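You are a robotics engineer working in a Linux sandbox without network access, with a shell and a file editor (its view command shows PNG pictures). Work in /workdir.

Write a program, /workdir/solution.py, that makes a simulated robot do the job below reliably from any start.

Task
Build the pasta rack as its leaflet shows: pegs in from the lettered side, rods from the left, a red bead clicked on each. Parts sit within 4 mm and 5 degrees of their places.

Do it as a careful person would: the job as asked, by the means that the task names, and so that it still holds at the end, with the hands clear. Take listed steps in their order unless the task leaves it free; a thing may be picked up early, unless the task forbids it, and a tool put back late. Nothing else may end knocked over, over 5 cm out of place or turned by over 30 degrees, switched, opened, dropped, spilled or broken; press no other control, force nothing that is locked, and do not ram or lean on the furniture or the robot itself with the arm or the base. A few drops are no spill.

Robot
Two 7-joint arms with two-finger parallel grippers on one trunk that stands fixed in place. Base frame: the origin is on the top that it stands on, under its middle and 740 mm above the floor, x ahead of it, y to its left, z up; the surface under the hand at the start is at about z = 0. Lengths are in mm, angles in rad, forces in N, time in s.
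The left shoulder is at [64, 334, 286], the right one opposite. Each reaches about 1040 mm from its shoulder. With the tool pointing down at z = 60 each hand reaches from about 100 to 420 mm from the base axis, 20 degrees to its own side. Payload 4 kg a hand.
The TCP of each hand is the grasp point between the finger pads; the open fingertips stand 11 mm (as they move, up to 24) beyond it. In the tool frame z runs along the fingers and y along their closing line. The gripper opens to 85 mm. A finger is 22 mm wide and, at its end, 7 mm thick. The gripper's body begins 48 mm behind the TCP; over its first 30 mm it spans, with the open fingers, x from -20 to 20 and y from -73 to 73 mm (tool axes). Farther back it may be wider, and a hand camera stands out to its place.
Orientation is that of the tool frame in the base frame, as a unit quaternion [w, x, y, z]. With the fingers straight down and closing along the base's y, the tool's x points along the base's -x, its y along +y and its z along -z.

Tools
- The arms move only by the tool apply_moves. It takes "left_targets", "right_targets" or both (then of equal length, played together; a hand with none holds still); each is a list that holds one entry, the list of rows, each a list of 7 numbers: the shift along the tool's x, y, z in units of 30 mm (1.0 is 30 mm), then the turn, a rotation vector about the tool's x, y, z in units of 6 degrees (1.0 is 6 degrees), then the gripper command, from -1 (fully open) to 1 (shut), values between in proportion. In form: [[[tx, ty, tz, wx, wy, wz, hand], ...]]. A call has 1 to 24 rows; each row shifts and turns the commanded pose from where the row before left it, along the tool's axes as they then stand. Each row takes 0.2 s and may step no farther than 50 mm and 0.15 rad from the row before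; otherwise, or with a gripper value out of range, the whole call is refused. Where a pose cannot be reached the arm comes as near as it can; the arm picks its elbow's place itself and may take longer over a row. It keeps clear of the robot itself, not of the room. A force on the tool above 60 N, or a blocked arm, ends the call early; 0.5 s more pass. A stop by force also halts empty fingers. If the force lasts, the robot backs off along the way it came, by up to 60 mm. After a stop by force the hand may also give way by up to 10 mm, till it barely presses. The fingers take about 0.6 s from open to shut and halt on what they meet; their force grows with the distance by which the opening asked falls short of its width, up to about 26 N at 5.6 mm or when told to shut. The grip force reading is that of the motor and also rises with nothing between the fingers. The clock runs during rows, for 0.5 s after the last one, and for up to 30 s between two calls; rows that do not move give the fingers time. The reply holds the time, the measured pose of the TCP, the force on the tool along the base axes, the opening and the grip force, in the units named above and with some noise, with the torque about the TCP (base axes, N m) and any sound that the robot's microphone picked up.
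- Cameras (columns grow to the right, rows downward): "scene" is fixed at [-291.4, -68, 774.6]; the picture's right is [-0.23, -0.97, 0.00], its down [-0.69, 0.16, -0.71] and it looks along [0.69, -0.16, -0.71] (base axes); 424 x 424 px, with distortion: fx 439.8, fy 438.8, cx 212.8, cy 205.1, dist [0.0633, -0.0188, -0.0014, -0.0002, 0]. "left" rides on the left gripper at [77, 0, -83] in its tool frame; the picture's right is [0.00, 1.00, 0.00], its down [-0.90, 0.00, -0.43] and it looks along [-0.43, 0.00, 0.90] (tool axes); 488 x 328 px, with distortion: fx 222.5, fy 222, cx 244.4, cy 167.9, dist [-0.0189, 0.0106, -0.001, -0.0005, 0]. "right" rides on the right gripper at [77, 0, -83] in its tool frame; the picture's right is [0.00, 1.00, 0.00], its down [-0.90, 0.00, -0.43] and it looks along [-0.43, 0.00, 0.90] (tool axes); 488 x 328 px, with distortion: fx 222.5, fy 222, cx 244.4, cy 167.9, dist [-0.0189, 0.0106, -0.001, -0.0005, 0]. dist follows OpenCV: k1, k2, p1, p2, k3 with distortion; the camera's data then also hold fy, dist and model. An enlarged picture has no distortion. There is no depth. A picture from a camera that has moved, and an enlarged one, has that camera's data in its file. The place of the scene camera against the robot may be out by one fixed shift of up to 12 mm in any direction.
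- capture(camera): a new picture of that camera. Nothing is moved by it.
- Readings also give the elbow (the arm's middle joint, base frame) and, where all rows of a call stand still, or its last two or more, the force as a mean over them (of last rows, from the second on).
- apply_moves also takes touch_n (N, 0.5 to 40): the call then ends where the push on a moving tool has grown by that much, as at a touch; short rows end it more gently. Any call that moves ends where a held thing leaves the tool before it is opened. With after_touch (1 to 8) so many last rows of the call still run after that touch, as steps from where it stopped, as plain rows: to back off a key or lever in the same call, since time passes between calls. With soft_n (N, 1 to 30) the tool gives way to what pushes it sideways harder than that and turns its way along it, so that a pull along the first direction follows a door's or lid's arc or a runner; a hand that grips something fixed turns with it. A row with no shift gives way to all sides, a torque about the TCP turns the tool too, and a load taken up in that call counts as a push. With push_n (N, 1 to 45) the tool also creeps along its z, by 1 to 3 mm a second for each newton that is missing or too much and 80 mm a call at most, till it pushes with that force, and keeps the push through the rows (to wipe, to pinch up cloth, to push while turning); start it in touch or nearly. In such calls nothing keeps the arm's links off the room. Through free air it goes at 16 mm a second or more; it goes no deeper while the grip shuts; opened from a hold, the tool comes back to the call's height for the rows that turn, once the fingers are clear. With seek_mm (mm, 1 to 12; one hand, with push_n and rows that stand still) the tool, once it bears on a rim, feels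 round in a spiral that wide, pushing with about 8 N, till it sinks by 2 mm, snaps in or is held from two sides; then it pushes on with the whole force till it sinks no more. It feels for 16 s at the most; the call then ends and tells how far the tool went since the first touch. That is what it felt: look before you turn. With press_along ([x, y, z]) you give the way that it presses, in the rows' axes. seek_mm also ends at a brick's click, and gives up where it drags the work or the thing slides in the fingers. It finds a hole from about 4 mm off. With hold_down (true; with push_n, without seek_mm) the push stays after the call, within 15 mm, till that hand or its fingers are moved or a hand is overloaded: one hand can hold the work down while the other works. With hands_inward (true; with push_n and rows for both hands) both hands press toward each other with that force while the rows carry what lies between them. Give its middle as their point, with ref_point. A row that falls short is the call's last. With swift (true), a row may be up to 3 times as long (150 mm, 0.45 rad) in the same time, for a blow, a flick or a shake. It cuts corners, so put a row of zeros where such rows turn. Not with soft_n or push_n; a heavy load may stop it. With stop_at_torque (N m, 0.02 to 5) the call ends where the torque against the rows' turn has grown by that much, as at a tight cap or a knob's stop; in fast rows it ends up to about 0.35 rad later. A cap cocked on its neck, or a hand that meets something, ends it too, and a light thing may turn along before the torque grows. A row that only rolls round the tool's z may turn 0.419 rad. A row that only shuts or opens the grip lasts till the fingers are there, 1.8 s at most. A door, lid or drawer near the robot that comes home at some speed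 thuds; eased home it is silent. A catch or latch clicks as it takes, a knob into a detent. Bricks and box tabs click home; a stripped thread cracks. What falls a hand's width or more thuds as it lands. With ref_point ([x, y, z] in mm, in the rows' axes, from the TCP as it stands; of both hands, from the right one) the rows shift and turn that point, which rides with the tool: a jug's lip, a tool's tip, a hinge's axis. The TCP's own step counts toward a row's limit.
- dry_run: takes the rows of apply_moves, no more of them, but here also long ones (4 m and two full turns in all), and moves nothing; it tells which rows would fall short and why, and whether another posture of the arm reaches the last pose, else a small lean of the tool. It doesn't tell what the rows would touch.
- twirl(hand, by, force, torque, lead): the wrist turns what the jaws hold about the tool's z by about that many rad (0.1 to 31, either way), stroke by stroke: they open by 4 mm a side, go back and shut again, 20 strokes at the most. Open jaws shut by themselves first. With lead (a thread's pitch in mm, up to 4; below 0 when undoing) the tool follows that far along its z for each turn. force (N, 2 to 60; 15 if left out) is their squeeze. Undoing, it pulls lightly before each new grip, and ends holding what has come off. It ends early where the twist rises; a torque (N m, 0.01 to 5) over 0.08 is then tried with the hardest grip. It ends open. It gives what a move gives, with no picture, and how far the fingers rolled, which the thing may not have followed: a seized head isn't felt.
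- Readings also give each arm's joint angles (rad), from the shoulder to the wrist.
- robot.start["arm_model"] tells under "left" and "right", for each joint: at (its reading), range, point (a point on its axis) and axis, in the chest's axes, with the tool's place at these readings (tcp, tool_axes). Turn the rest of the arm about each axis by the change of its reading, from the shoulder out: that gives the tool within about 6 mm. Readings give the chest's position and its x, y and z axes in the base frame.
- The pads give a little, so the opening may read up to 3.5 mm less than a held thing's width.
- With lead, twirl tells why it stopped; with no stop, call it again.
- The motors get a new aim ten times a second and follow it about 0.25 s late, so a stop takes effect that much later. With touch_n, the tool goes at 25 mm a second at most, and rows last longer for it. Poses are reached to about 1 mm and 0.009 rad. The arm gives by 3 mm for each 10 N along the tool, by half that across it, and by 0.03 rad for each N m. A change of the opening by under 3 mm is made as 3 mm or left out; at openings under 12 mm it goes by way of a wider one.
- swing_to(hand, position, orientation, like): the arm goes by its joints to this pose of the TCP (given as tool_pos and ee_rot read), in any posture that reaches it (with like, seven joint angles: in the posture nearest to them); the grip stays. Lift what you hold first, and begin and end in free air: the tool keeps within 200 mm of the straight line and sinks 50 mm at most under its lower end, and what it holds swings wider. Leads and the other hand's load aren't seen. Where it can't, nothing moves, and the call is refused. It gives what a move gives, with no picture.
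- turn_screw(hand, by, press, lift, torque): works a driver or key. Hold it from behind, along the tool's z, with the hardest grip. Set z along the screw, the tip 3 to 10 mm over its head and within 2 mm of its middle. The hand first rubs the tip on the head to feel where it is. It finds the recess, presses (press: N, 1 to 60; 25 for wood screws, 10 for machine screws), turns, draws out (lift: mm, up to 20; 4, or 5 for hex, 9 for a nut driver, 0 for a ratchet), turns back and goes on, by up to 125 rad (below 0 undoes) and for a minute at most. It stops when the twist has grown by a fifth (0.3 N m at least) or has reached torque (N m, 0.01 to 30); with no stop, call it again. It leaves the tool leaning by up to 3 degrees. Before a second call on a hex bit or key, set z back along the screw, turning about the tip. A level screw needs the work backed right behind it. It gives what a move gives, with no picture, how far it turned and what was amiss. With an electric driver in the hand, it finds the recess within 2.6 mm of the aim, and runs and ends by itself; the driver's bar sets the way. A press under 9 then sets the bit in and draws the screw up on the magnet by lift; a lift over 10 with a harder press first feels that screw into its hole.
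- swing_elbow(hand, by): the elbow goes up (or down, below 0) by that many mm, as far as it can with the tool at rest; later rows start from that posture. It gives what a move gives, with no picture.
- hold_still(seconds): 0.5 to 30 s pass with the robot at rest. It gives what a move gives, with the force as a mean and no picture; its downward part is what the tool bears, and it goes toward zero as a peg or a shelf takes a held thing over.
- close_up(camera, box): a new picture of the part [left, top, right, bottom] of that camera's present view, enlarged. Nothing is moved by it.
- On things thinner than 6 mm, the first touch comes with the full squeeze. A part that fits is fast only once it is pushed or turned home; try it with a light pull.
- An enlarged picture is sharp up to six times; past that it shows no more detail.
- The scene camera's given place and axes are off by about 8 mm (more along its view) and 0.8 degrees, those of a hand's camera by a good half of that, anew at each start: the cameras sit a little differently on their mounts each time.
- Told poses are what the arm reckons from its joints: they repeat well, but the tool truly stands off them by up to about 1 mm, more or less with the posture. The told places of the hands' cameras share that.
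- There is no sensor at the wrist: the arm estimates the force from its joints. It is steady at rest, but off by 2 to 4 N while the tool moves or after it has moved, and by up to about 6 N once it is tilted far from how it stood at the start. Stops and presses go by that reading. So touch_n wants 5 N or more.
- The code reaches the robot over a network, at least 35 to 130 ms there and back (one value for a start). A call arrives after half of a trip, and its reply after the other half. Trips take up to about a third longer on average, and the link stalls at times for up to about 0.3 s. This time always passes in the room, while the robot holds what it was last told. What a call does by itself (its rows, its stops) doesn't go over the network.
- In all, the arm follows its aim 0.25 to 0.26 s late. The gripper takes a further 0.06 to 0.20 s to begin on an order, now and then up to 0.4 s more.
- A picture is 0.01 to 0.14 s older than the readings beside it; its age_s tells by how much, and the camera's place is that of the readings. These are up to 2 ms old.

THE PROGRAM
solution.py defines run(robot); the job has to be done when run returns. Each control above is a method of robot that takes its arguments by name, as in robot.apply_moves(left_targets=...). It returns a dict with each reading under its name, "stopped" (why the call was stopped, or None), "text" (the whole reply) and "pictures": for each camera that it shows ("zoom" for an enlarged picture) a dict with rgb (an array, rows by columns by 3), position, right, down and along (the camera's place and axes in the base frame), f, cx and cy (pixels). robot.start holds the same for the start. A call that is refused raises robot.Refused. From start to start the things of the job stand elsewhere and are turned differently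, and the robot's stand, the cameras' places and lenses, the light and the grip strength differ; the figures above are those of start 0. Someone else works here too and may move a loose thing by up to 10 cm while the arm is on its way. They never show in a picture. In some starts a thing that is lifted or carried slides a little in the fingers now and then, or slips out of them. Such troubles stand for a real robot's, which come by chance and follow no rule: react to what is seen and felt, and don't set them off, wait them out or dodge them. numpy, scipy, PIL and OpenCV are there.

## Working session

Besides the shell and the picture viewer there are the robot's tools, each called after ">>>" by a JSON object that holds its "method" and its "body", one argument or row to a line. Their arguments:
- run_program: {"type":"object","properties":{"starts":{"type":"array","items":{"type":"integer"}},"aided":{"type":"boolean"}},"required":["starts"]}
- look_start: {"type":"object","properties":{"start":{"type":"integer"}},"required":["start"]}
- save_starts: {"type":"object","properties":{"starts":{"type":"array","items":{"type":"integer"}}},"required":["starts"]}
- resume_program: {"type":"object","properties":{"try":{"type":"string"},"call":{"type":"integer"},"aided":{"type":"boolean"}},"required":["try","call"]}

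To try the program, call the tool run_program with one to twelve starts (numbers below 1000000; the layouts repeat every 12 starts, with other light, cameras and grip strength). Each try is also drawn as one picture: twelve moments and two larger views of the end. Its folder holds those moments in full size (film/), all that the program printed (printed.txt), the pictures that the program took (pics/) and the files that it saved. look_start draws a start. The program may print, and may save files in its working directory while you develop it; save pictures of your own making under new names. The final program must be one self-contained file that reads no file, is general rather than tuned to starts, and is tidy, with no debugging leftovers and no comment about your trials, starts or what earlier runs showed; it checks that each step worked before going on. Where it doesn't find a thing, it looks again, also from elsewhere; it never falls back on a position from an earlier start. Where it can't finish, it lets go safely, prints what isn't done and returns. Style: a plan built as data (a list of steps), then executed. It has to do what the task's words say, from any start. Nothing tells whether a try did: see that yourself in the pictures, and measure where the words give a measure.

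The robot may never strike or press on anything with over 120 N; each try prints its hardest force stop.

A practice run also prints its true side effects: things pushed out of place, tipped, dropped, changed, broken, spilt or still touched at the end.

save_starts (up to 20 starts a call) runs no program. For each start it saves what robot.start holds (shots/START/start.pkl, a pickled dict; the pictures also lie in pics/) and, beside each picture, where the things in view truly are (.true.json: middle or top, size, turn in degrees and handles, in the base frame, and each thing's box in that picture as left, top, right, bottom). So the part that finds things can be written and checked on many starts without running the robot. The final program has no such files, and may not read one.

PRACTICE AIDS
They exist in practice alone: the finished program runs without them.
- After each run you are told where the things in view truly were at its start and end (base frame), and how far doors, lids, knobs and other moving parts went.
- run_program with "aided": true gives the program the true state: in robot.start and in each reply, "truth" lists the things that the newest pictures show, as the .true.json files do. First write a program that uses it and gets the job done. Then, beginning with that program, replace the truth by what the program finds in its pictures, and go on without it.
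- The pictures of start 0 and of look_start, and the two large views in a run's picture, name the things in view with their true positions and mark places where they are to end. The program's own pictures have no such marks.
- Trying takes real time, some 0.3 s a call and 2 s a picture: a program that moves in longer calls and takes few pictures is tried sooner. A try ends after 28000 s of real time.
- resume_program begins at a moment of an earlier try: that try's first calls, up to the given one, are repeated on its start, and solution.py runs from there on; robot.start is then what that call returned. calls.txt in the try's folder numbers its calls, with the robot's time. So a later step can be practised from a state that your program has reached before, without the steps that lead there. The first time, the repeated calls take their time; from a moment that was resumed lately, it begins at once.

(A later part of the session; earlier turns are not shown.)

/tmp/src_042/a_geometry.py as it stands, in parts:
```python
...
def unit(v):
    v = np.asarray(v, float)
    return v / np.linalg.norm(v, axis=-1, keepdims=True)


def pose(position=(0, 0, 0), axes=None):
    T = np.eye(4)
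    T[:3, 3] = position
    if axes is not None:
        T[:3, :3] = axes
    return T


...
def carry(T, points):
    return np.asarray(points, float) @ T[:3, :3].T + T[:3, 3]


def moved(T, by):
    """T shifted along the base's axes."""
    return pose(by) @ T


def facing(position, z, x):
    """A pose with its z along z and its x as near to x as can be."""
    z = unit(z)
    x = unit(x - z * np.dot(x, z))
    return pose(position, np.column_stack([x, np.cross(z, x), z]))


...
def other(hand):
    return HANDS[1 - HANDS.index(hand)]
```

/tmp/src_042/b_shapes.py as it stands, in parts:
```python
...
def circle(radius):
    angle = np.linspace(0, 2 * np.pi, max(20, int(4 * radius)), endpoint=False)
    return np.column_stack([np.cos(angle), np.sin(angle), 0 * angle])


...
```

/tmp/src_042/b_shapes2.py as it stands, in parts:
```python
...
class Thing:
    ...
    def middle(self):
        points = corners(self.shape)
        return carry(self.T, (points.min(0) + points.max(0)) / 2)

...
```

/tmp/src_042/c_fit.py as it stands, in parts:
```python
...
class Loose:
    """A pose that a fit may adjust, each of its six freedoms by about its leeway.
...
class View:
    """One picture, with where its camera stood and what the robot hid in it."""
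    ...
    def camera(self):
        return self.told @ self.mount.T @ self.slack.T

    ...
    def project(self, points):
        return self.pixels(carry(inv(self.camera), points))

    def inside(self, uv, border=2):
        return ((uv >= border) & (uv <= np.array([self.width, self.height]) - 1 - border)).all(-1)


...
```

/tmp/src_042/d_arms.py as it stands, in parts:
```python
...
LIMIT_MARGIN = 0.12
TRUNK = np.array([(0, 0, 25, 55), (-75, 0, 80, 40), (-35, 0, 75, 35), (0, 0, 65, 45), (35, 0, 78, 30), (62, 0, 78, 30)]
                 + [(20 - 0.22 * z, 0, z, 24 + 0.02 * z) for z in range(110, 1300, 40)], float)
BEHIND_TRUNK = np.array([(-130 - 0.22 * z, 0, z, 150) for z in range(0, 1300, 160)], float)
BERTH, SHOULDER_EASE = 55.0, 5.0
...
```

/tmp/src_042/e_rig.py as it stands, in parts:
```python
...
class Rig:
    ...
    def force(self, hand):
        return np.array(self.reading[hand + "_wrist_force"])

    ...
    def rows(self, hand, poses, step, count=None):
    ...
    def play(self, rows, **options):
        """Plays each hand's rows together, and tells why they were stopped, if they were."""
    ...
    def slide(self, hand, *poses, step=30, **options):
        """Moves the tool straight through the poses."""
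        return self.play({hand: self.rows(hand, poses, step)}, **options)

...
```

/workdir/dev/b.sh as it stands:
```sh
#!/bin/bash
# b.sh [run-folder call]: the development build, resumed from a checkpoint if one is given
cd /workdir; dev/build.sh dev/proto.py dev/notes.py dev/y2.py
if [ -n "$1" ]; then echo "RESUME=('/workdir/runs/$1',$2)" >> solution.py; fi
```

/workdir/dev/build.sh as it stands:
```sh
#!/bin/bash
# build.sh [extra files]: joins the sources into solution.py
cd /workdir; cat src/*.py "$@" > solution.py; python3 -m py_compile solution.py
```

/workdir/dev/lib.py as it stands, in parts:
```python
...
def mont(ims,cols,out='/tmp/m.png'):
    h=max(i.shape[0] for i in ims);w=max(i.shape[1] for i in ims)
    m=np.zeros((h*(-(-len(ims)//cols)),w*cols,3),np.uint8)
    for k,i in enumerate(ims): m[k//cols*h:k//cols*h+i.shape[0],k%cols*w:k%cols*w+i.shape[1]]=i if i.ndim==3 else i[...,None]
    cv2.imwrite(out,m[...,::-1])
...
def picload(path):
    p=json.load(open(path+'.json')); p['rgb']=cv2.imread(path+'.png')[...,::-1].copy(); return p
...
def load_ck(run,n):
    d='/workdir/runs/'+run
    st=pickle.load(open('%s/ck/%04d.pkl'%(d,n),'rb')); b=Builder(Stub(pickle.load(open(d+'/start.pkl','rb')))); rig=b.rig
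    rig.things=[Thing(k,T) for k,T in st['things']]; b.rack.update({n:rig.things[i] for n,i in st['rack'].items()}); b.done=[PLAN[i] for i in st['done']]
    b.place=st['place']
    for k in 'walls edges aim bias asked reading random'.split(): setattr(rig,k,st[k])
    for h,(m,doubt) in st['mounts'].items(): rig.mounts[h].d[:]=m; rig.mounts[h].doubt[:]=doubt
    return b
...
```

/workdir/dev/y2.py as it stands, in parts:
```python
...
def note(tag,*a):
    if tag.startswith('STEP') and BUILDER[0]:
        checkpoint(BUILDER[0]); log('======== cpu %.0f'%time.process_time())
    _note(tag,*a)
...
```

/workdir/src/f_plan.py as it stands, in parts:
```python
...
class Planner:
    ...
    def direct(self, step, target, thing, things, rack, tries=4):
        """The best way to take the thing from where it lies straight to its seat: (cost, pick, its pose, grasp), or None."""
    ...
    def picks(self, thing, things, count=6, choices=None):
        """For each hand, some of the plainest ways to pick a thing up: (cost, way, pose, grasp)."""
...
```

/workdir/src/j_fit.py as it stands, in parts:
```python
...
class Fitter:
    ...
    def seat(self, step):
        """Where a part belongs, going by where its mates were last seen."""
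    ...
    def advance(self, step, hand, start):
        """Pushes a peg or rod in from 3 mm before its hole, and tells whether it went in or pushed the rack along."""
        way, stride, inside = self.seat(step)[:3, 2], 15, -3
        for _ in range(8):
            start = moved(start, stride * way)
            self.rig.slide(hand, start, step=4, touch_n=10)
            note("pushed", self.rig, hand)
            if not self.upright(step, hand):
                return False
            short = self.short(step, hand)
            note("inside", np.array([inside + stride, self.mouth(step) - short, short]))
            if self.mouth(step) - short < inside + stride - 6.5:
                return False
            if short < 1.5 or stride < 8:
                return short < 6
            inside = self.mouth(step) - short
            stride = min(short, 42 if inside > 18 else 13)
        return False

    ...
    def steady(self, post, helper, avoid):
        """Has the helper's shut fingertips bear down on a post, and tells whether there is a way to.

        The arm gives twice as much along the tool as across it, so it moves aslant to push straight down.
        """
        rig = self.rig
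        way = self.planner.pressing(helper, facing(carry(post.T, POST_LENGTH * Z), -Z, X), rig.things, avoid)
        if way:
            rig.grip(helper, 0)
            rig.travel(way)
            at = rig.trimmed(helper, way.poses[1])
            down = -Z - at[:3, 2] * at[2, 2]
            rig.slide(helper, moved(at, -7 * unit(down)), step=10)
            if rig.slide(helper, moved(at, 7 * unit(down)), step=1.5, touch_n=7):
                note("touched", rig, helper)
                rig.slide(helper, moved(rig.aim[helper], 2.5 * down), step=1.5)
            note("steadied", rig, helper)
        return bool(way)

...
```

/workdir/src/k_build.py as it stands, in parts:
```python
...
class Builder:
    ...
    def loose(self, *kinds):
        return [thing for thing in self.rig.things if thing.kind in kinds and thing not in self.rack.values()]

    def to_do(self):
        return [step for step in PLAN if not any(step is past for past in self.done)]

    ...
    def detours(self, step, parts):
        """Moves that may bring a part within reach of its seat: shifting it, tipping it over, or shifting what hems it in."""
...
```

View /workdir/runs/043_start59/film.png

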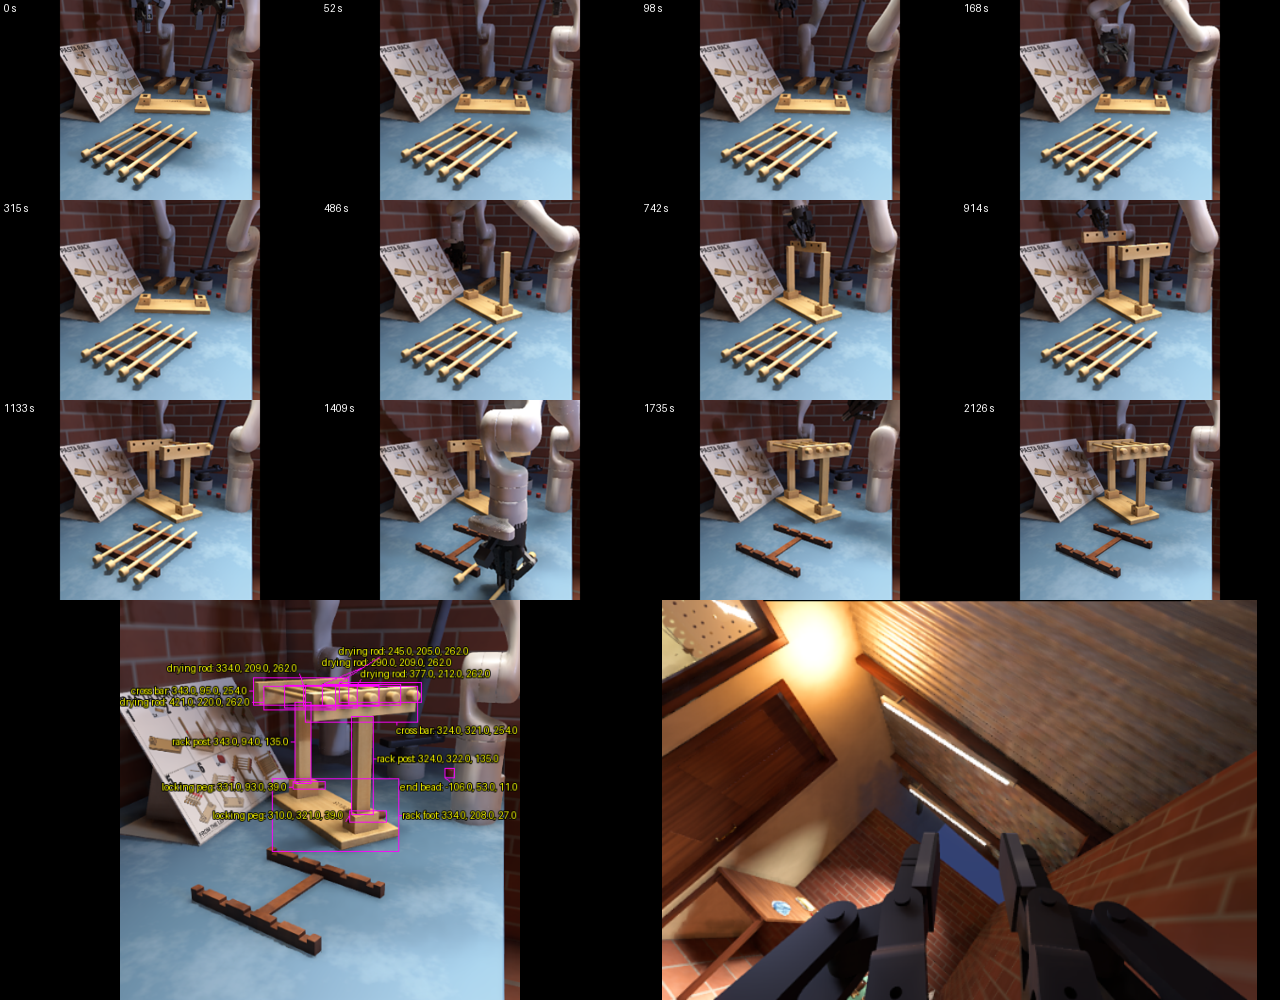

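```bash
cd /workdir; cat > /tmp/t4.py <<'E'
exec(open('/workdir/dev/lib.py').read())
import os
b=load_ck('043_start59',1305); rig=b.rig; ims=[]
for f in sorted(glob.glob('/workdir/runs/043_start59/pics/*.png'),key=lambda f:int(os.path.basename(f).split('_')[0])):
    if 'scene' in f: continue
    p=picload(f[:-4]); v=View(p,Loose(pose(),np.zeros(6))); P=np.array([[-106,53,11.]])
    uv=v.project(P); d=np.linalg.norm(v.camera[:3,3]-P)
    if v.inside(uv,40).all() and d<600: ims.append((d,f,uv[0],v))
ims.sort(key=lambda e:e[0]); out=[]
for d,f,uv,v in ims[:12:2]:
    s=v.f[0]/d*170; M=np.array([[250/s,0,250-uv[0]*250/s],[0,250/s,200-uv[1]*250/s]])
    out.append(cv2.warpAffine(v.rgb,M,(500,400),flags=cv2.INTER_CUBIC)); print(f[-14:],round(d),v.camera[:3,3].round())
mont(out,3)
E
OMP_NUM_THREADS=1 python /tmp/t4.py; grep -l refused runs/0[34]*/log.txt | wc -l; grep -h refused runs/0*/log.txt | sed 's/.*\] \[\(.*\)\]$/\1/' | awk '{printf "%d,%d,%d ", $1,$2,$3}' | cut -c1-1500
```

```text
/1162_zoom.png 302 [130. 191. 138.]
1156_right.png 326 [149. 208. 142.]
s/330_zoom.png 356 [ 106. -212.  117.]
s/324_left.png 384 [ 133. -229.  115.]
s/581_left.png 425 [256. -93. 179.]
s/149_zoom.png 477 [ 297. -139.  180.]
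42
-4,203,234 -4,203,234 0,208,222 -4,203,234 0,206,225 0,0,0 -290,122,741 -290,122,741 -290,122,741 -290,122,741 0,0,0 -220,210,859 -247,200,767 -220,206,880 -232,209,802 -250,198,762 -261,188,742 0,0,0 -133,-331,1119 -133,-331,1119 -4,203,234 -4,203,234 -49,227,242 0,0,0 204,44,682 507,431,645 190,299,359 205,295,363 205,295,363 190,299,359 201,296,362 190,299,359 201,296,362 597,24,479 500,-341,177 293,-180,675 62,37,1156 111,56,677 580,855,592 447,948,211 237,-118,672 289,-194,357 289,-194,357 283,-198,357 254,-214,357 284,-198,356 254,-214,357 284,-198,356 314,274,193 543,-175,242 673,403,175 184,271,356 184,271,356 184,271,356 184,271,356 390,249,195 294,181,674 585,-576,258 567,-594,139 159,-110,384 159,-110,384 172,-107,383 159,-110,384 171,-107,383 159,-110,384 171,-107,383 333,284,674 288,155,223 131,252,447 151,222,451 161,207,452 151,223,451 161,208,452 151,223,451 161,208,452 102,53,965 362,97,225 -10,31,783 -1,24,777 -22,41,791 -1,4,778 -23,31,792 668,-291,212 342,194,1127 604,-69,788 431,-301,320 393,-341,219 334,356,673 456,93,898 571,-112,367 237,-118,672 288,152,224 247,194,426 563,-183,247 499,293,319 484,-268,263 110,184,1095 360,98,224 622,-365,286 270,379,195 739,-482,382 611,-326,557 572,-110,431 665,702,320 610,-4,392 609,-305,429 491,169,467 541,-139,335 230,111,673 302,-197,673 263,130,692 548,927,226 360,99,225 629,90,620 202,-158,320 226,-218,360 226,-218,360 226,-218,360 226,-218,360 226,-218,360 226,-218,360 362,434,606 311,275,169 563,-195,102 603,
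```

View /tmp/m.png

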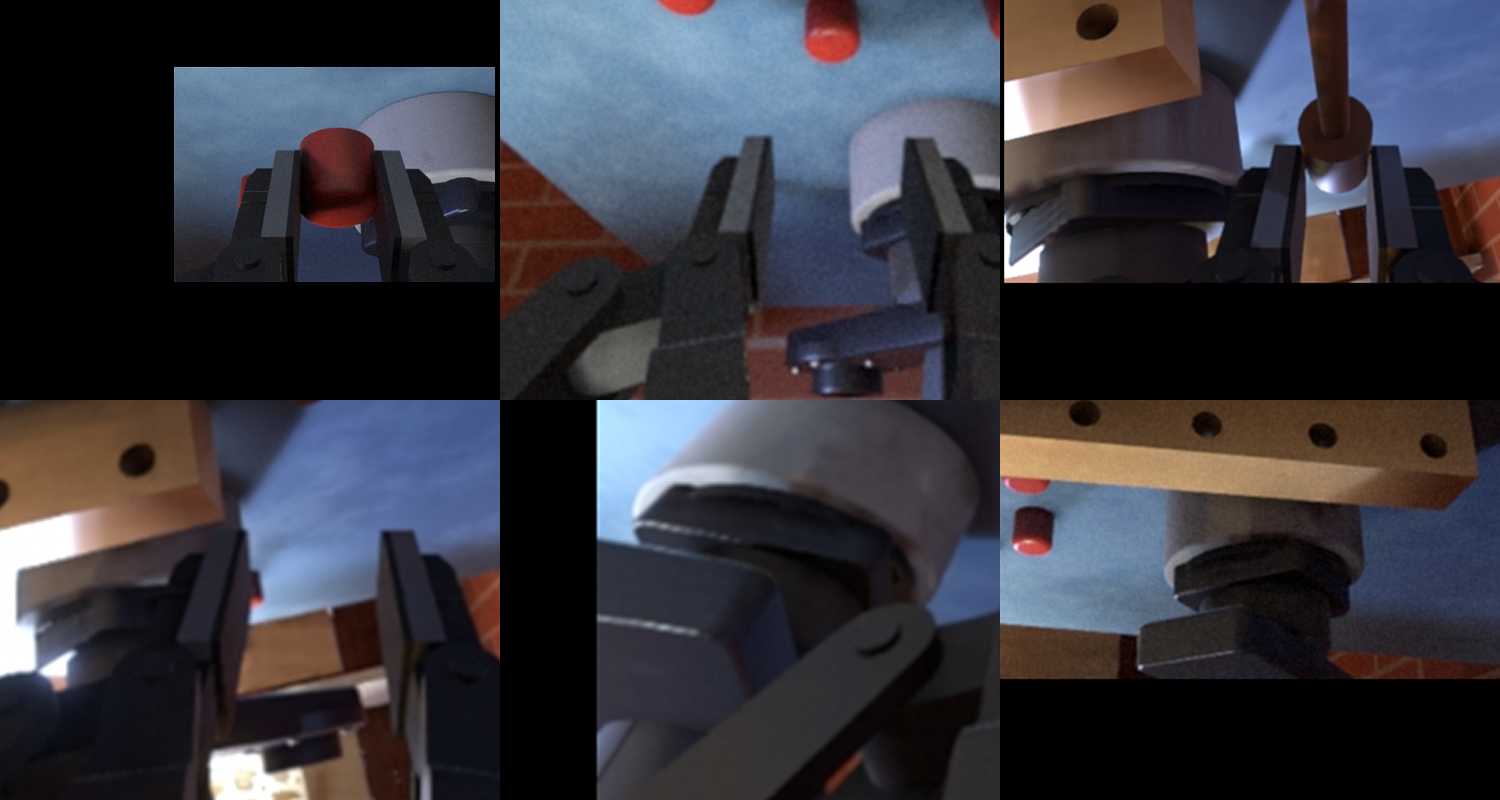

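```bash
cd /workdir; ls runs/043_start59/film | head -20; cat > /tmp/t4.py <<'E'
exec(open('/workdir/dev/lib.py').read())
import os
ims=[]
for f in sorted(glob.glob('/workdir/runs/043_start59/pics/*.png'),key=lambda f:int(os.path.basename(f).split('_')[0]))[:22]:
    if 'scene' in f: continue
    p=picload(f[:-4]); v=View(p,Loose(pose(),np.zeros(6))); P=np.array([[-106,53,11.]])
    uv=v.project(P); d=np.linalg.norm(v.camera[:3,3]-P)
    if v.inside(uv,20).all(): ims.append((d,f,uv[0],v))
ims.sort(key=lambda e:e[0]); out=[]
for d,f,uv,v in ims[:5]:
    s=v.f[0]/d*250; M=np.array([[250/s,0,250-uv[0]*250/s],[0,250/s,200-uv[1]*250/s]])
    out.append(cv2.warpAffine(v.rgb,M,(500,400),flags=cv2.INTER_CUBIC)); print(f[-14:],round(d),v.camera[:3,3].round())
im=cv2.imread(sorted(glob.glob('/workdir/runs/043_start59/film/*'))[1])[...,::-1]; h,w=im.shape[:2]; print(im.shape)
out.append(cv2.resize(im[:h*5//10,w//2:],(400,400),interpolation=cv2.INTER_CUBIC))
mont(out,3)
E
OMP_NUM_THREADS=1 python /tmp/t4.py
```

```text
00_0s.png
01_52s.png
02_98s.png
03_168s.png
04_315s.png
05_486s.png
06_742s.png
07_914s.png
08_1133s.png
09_1409s.png
10_1735s.png
11_2126s.png
s/149_zoom.png 477 [ 297. -139.  180.]
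/058_right.png 501 [ -34. -150.  464.]
s/049_left.png 545 [-38.  90. 551.]
s/100_zoom.png 643 [399. 390. 223.]
s/030_left.png 696 [281. 413. 464.]
(400, 640, 3)
```

View /tmp/m.png

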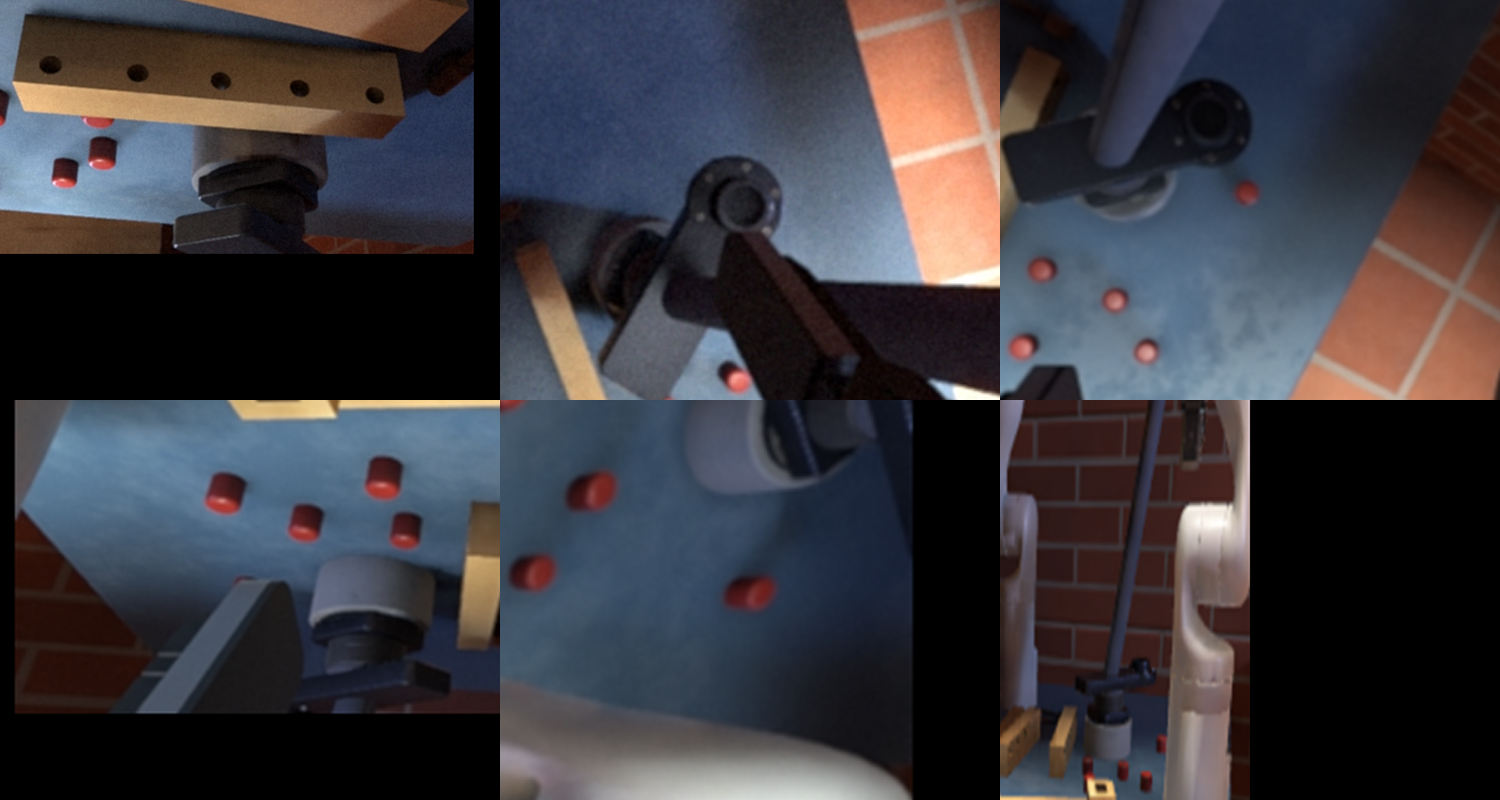

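```bash
cd /workdir; cat > /tmp/t4.py <<'E'
exec(open('/workdir/dev/lib.py').read())
import os
b=load_ck('043_start59',1305); rig=b.rig; out=[]
for n,h in (('149_zoom','left'),('049_left','left'),('100_zoom','left'),('1156_right','right'),('058_right','right'),('581_left','left')):
    p=picload('/workdir/runs/043_start59/pics/'+n); v=View(p,rig.mounts[h]); P=np.array([[-20,0,80.]]); uv=v.project(P)[0]; d=np.linalg.norm(v.camera[:3,3]-P)
    s=v.f[0]/d*170; M=np.array([[250/s,0,250-uv[0]*250/s],[0,250/s,200-uv[1]*250/s]]); im=cv2.warpAffine((255*(v.rgb/255)**.6).astype(np.uint8),M,(500,400),flags=cv2.INTER_CUBIC)
    for ball in TRUNK[:9]:
        w=unit(ball[:3]-v.camera[:3,3]); ring=carry(facing(ball[:3],w,Z+.1*X),circle(10)*ball[3]); q=v.project(ring)@M[:,:2].T+M[:,2]
        cv2.polylines(im,[q.astype(np.int32)],True,(0,255,0),1)
    out.append(im)
mont(out,3)
E
OMP_NUM_THREADS=1 python /tmp/t4.py
```

```text
(no output)
```

View /tmp/m.png

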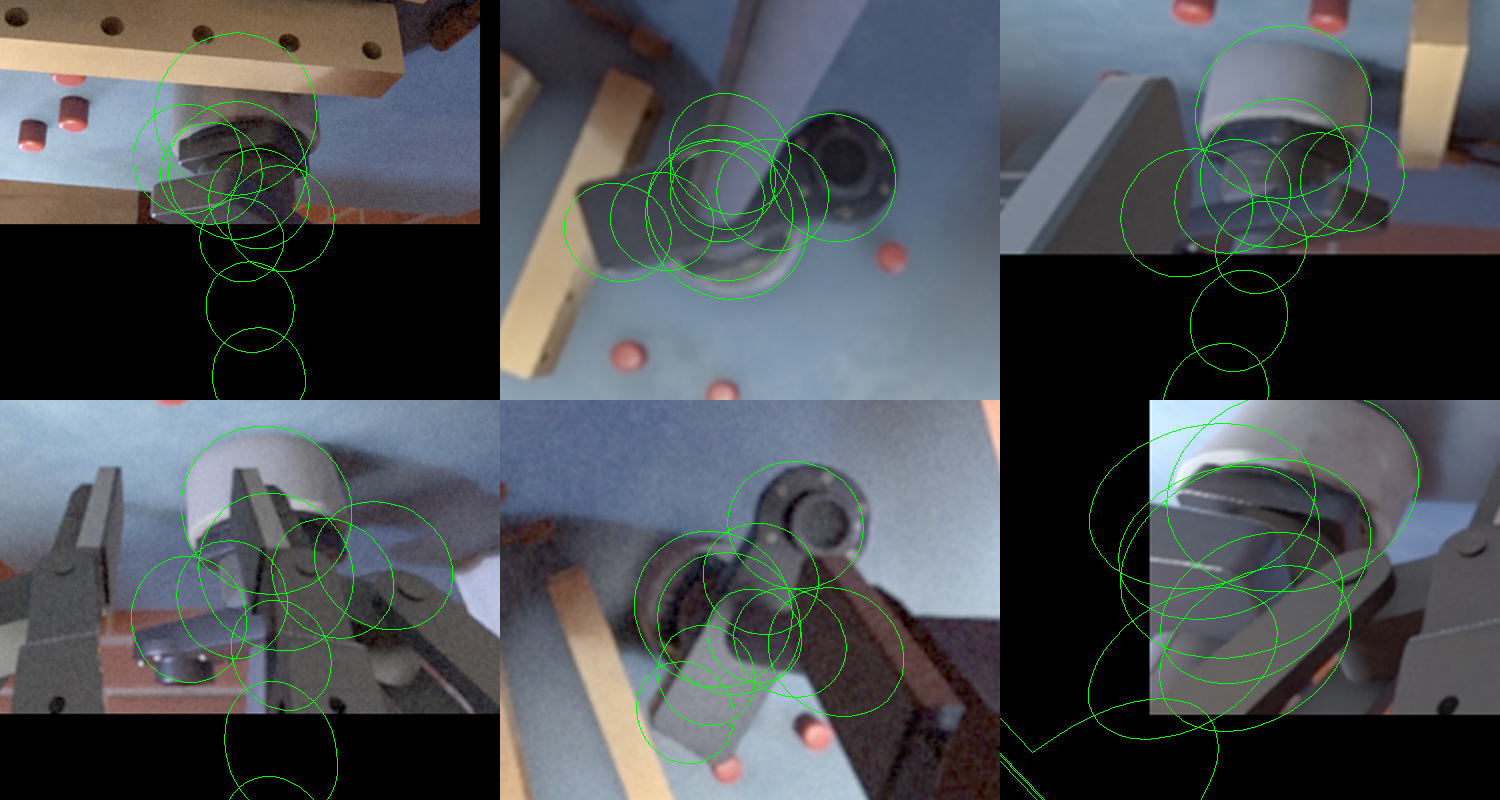

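```bash
cd /workdir; cat > /tmp/e3.py <<'E'
import sys; sys.path.insert(0,'/workdir/dev'); from ed import *
rep('d_arms.py','(-75, 0, 80, 40), (-35, 0, 75, 35), (0, 0, 65, 45), (35, 0, 78, 30), (62, 0, 78, 30)]','(-73, 0, 104, 40), (-35, 0, 98, 34), (0, 0, 65, 45), (35, 0, 98, 33), (62, 0, 98, 33)]')
rep('d_arms.py','for z in range(0, 1300, 160)], float)','for z in range(480, 1300, 160)], float)')
rep('j_fit.py','''            down = -Z - at[:3, 2] * at[2, 2]
            rig.slide(helper, moved(at, -7 * unit(down)), step=10)
            if rig.slide(helper, moved(at, 7 * unit(down)), step=1.5, touch_n=7):
                note("touched", rig, helper)
                rig.slide(helper, moved(rig.aim[helper], 2.5 * down), step=1.5)
''','''            down = unit(-Z - at[:3, 2] * at[2, 2])
            rig.slide(helper, moved(at, -7 * down), step=10)
            if rig.slide(helper, moved(at, 7 * down), step=1.5, touch_n=7):
                note("touched", rig, helper)
                rig.play({helper: rig.rows(helper, [rig.aim[helper]], 5, 6)}, push_n=20, hold_down=True, press_along=(down @ at[:3, :3]).tolist())
''')
rep('j_fit.py','''            note("pushed", self.rig, hand)
''','''            note("pushed", self.rig, hand); step.kind == "peg" and note("other", self.rig.force(other(hand)))
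''')
E
python /tmp/e3.py; cat > /tmp/t3.py <<'E'
exec(open('/workdir/dev/lib.py').read())
b=load_ck('043_start59',1305); rig=b.rig; step=b.to_do()[0]
bead=b.loose('bead')[0]
for c,w,T,g in b.planner.picks(bead,rig.things,3): print(w.hand,round(c,1),g.tilt,w.poses[1][:3,2])
d=b.planner.direct(step,b.fitter.seat(step),bead,rig.things,list(b.rack.values())); print(d and (d[1].hand,d[0]))
d=next((e for e in b.detours(step,[bead]) if e[1]),None); print(d and (d[1][0].hand,d[1][3][:3,3]))
b=load_ck('043_start59',[int(f[-8:-4]) for f in sorted(glob.glob('/workdir/runs/043_start59/ck/*'))][1]); rig=b.rig
for p in b.loose('bar','post','peg'): print(p.kind,p.middle.round(),len(b.planner.picks(p,rig.things,3)), len(b.planner.picks(p,[t for t in rig.things if t.kind in ('leaflet','rest')],3)))
E
OMP_NUM_THREADS=1 python /tmp/t3.py
```

```text
left 4.3 38 [ 0.31 -0.53 -0.79]
left 4.4 38 [ 0.31 -0.53 -0.79]
left 4.4 38 [ 0.31 -0.53 -0.79]
None
('left', array([ 150., -135.,    0.]))
bar [ 98. -20.  22.] 6 6
bar [183. -64.  22.] 6 6
post [ 168. -164.    9.] 6 6
post [ 291. -255.    9.] 6 6
peg [  35. -154.    8.] 3 3
peg [  18. -205.    8.] 3 3
```

```bash
cd /workdir; dev/b.sh; rm -rf /tmp/src_044; cp -r src /tmp/src_044; df -h /workdir | tail -1
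```

```text
/dev/vda        252G   12G   70G  15% /
```

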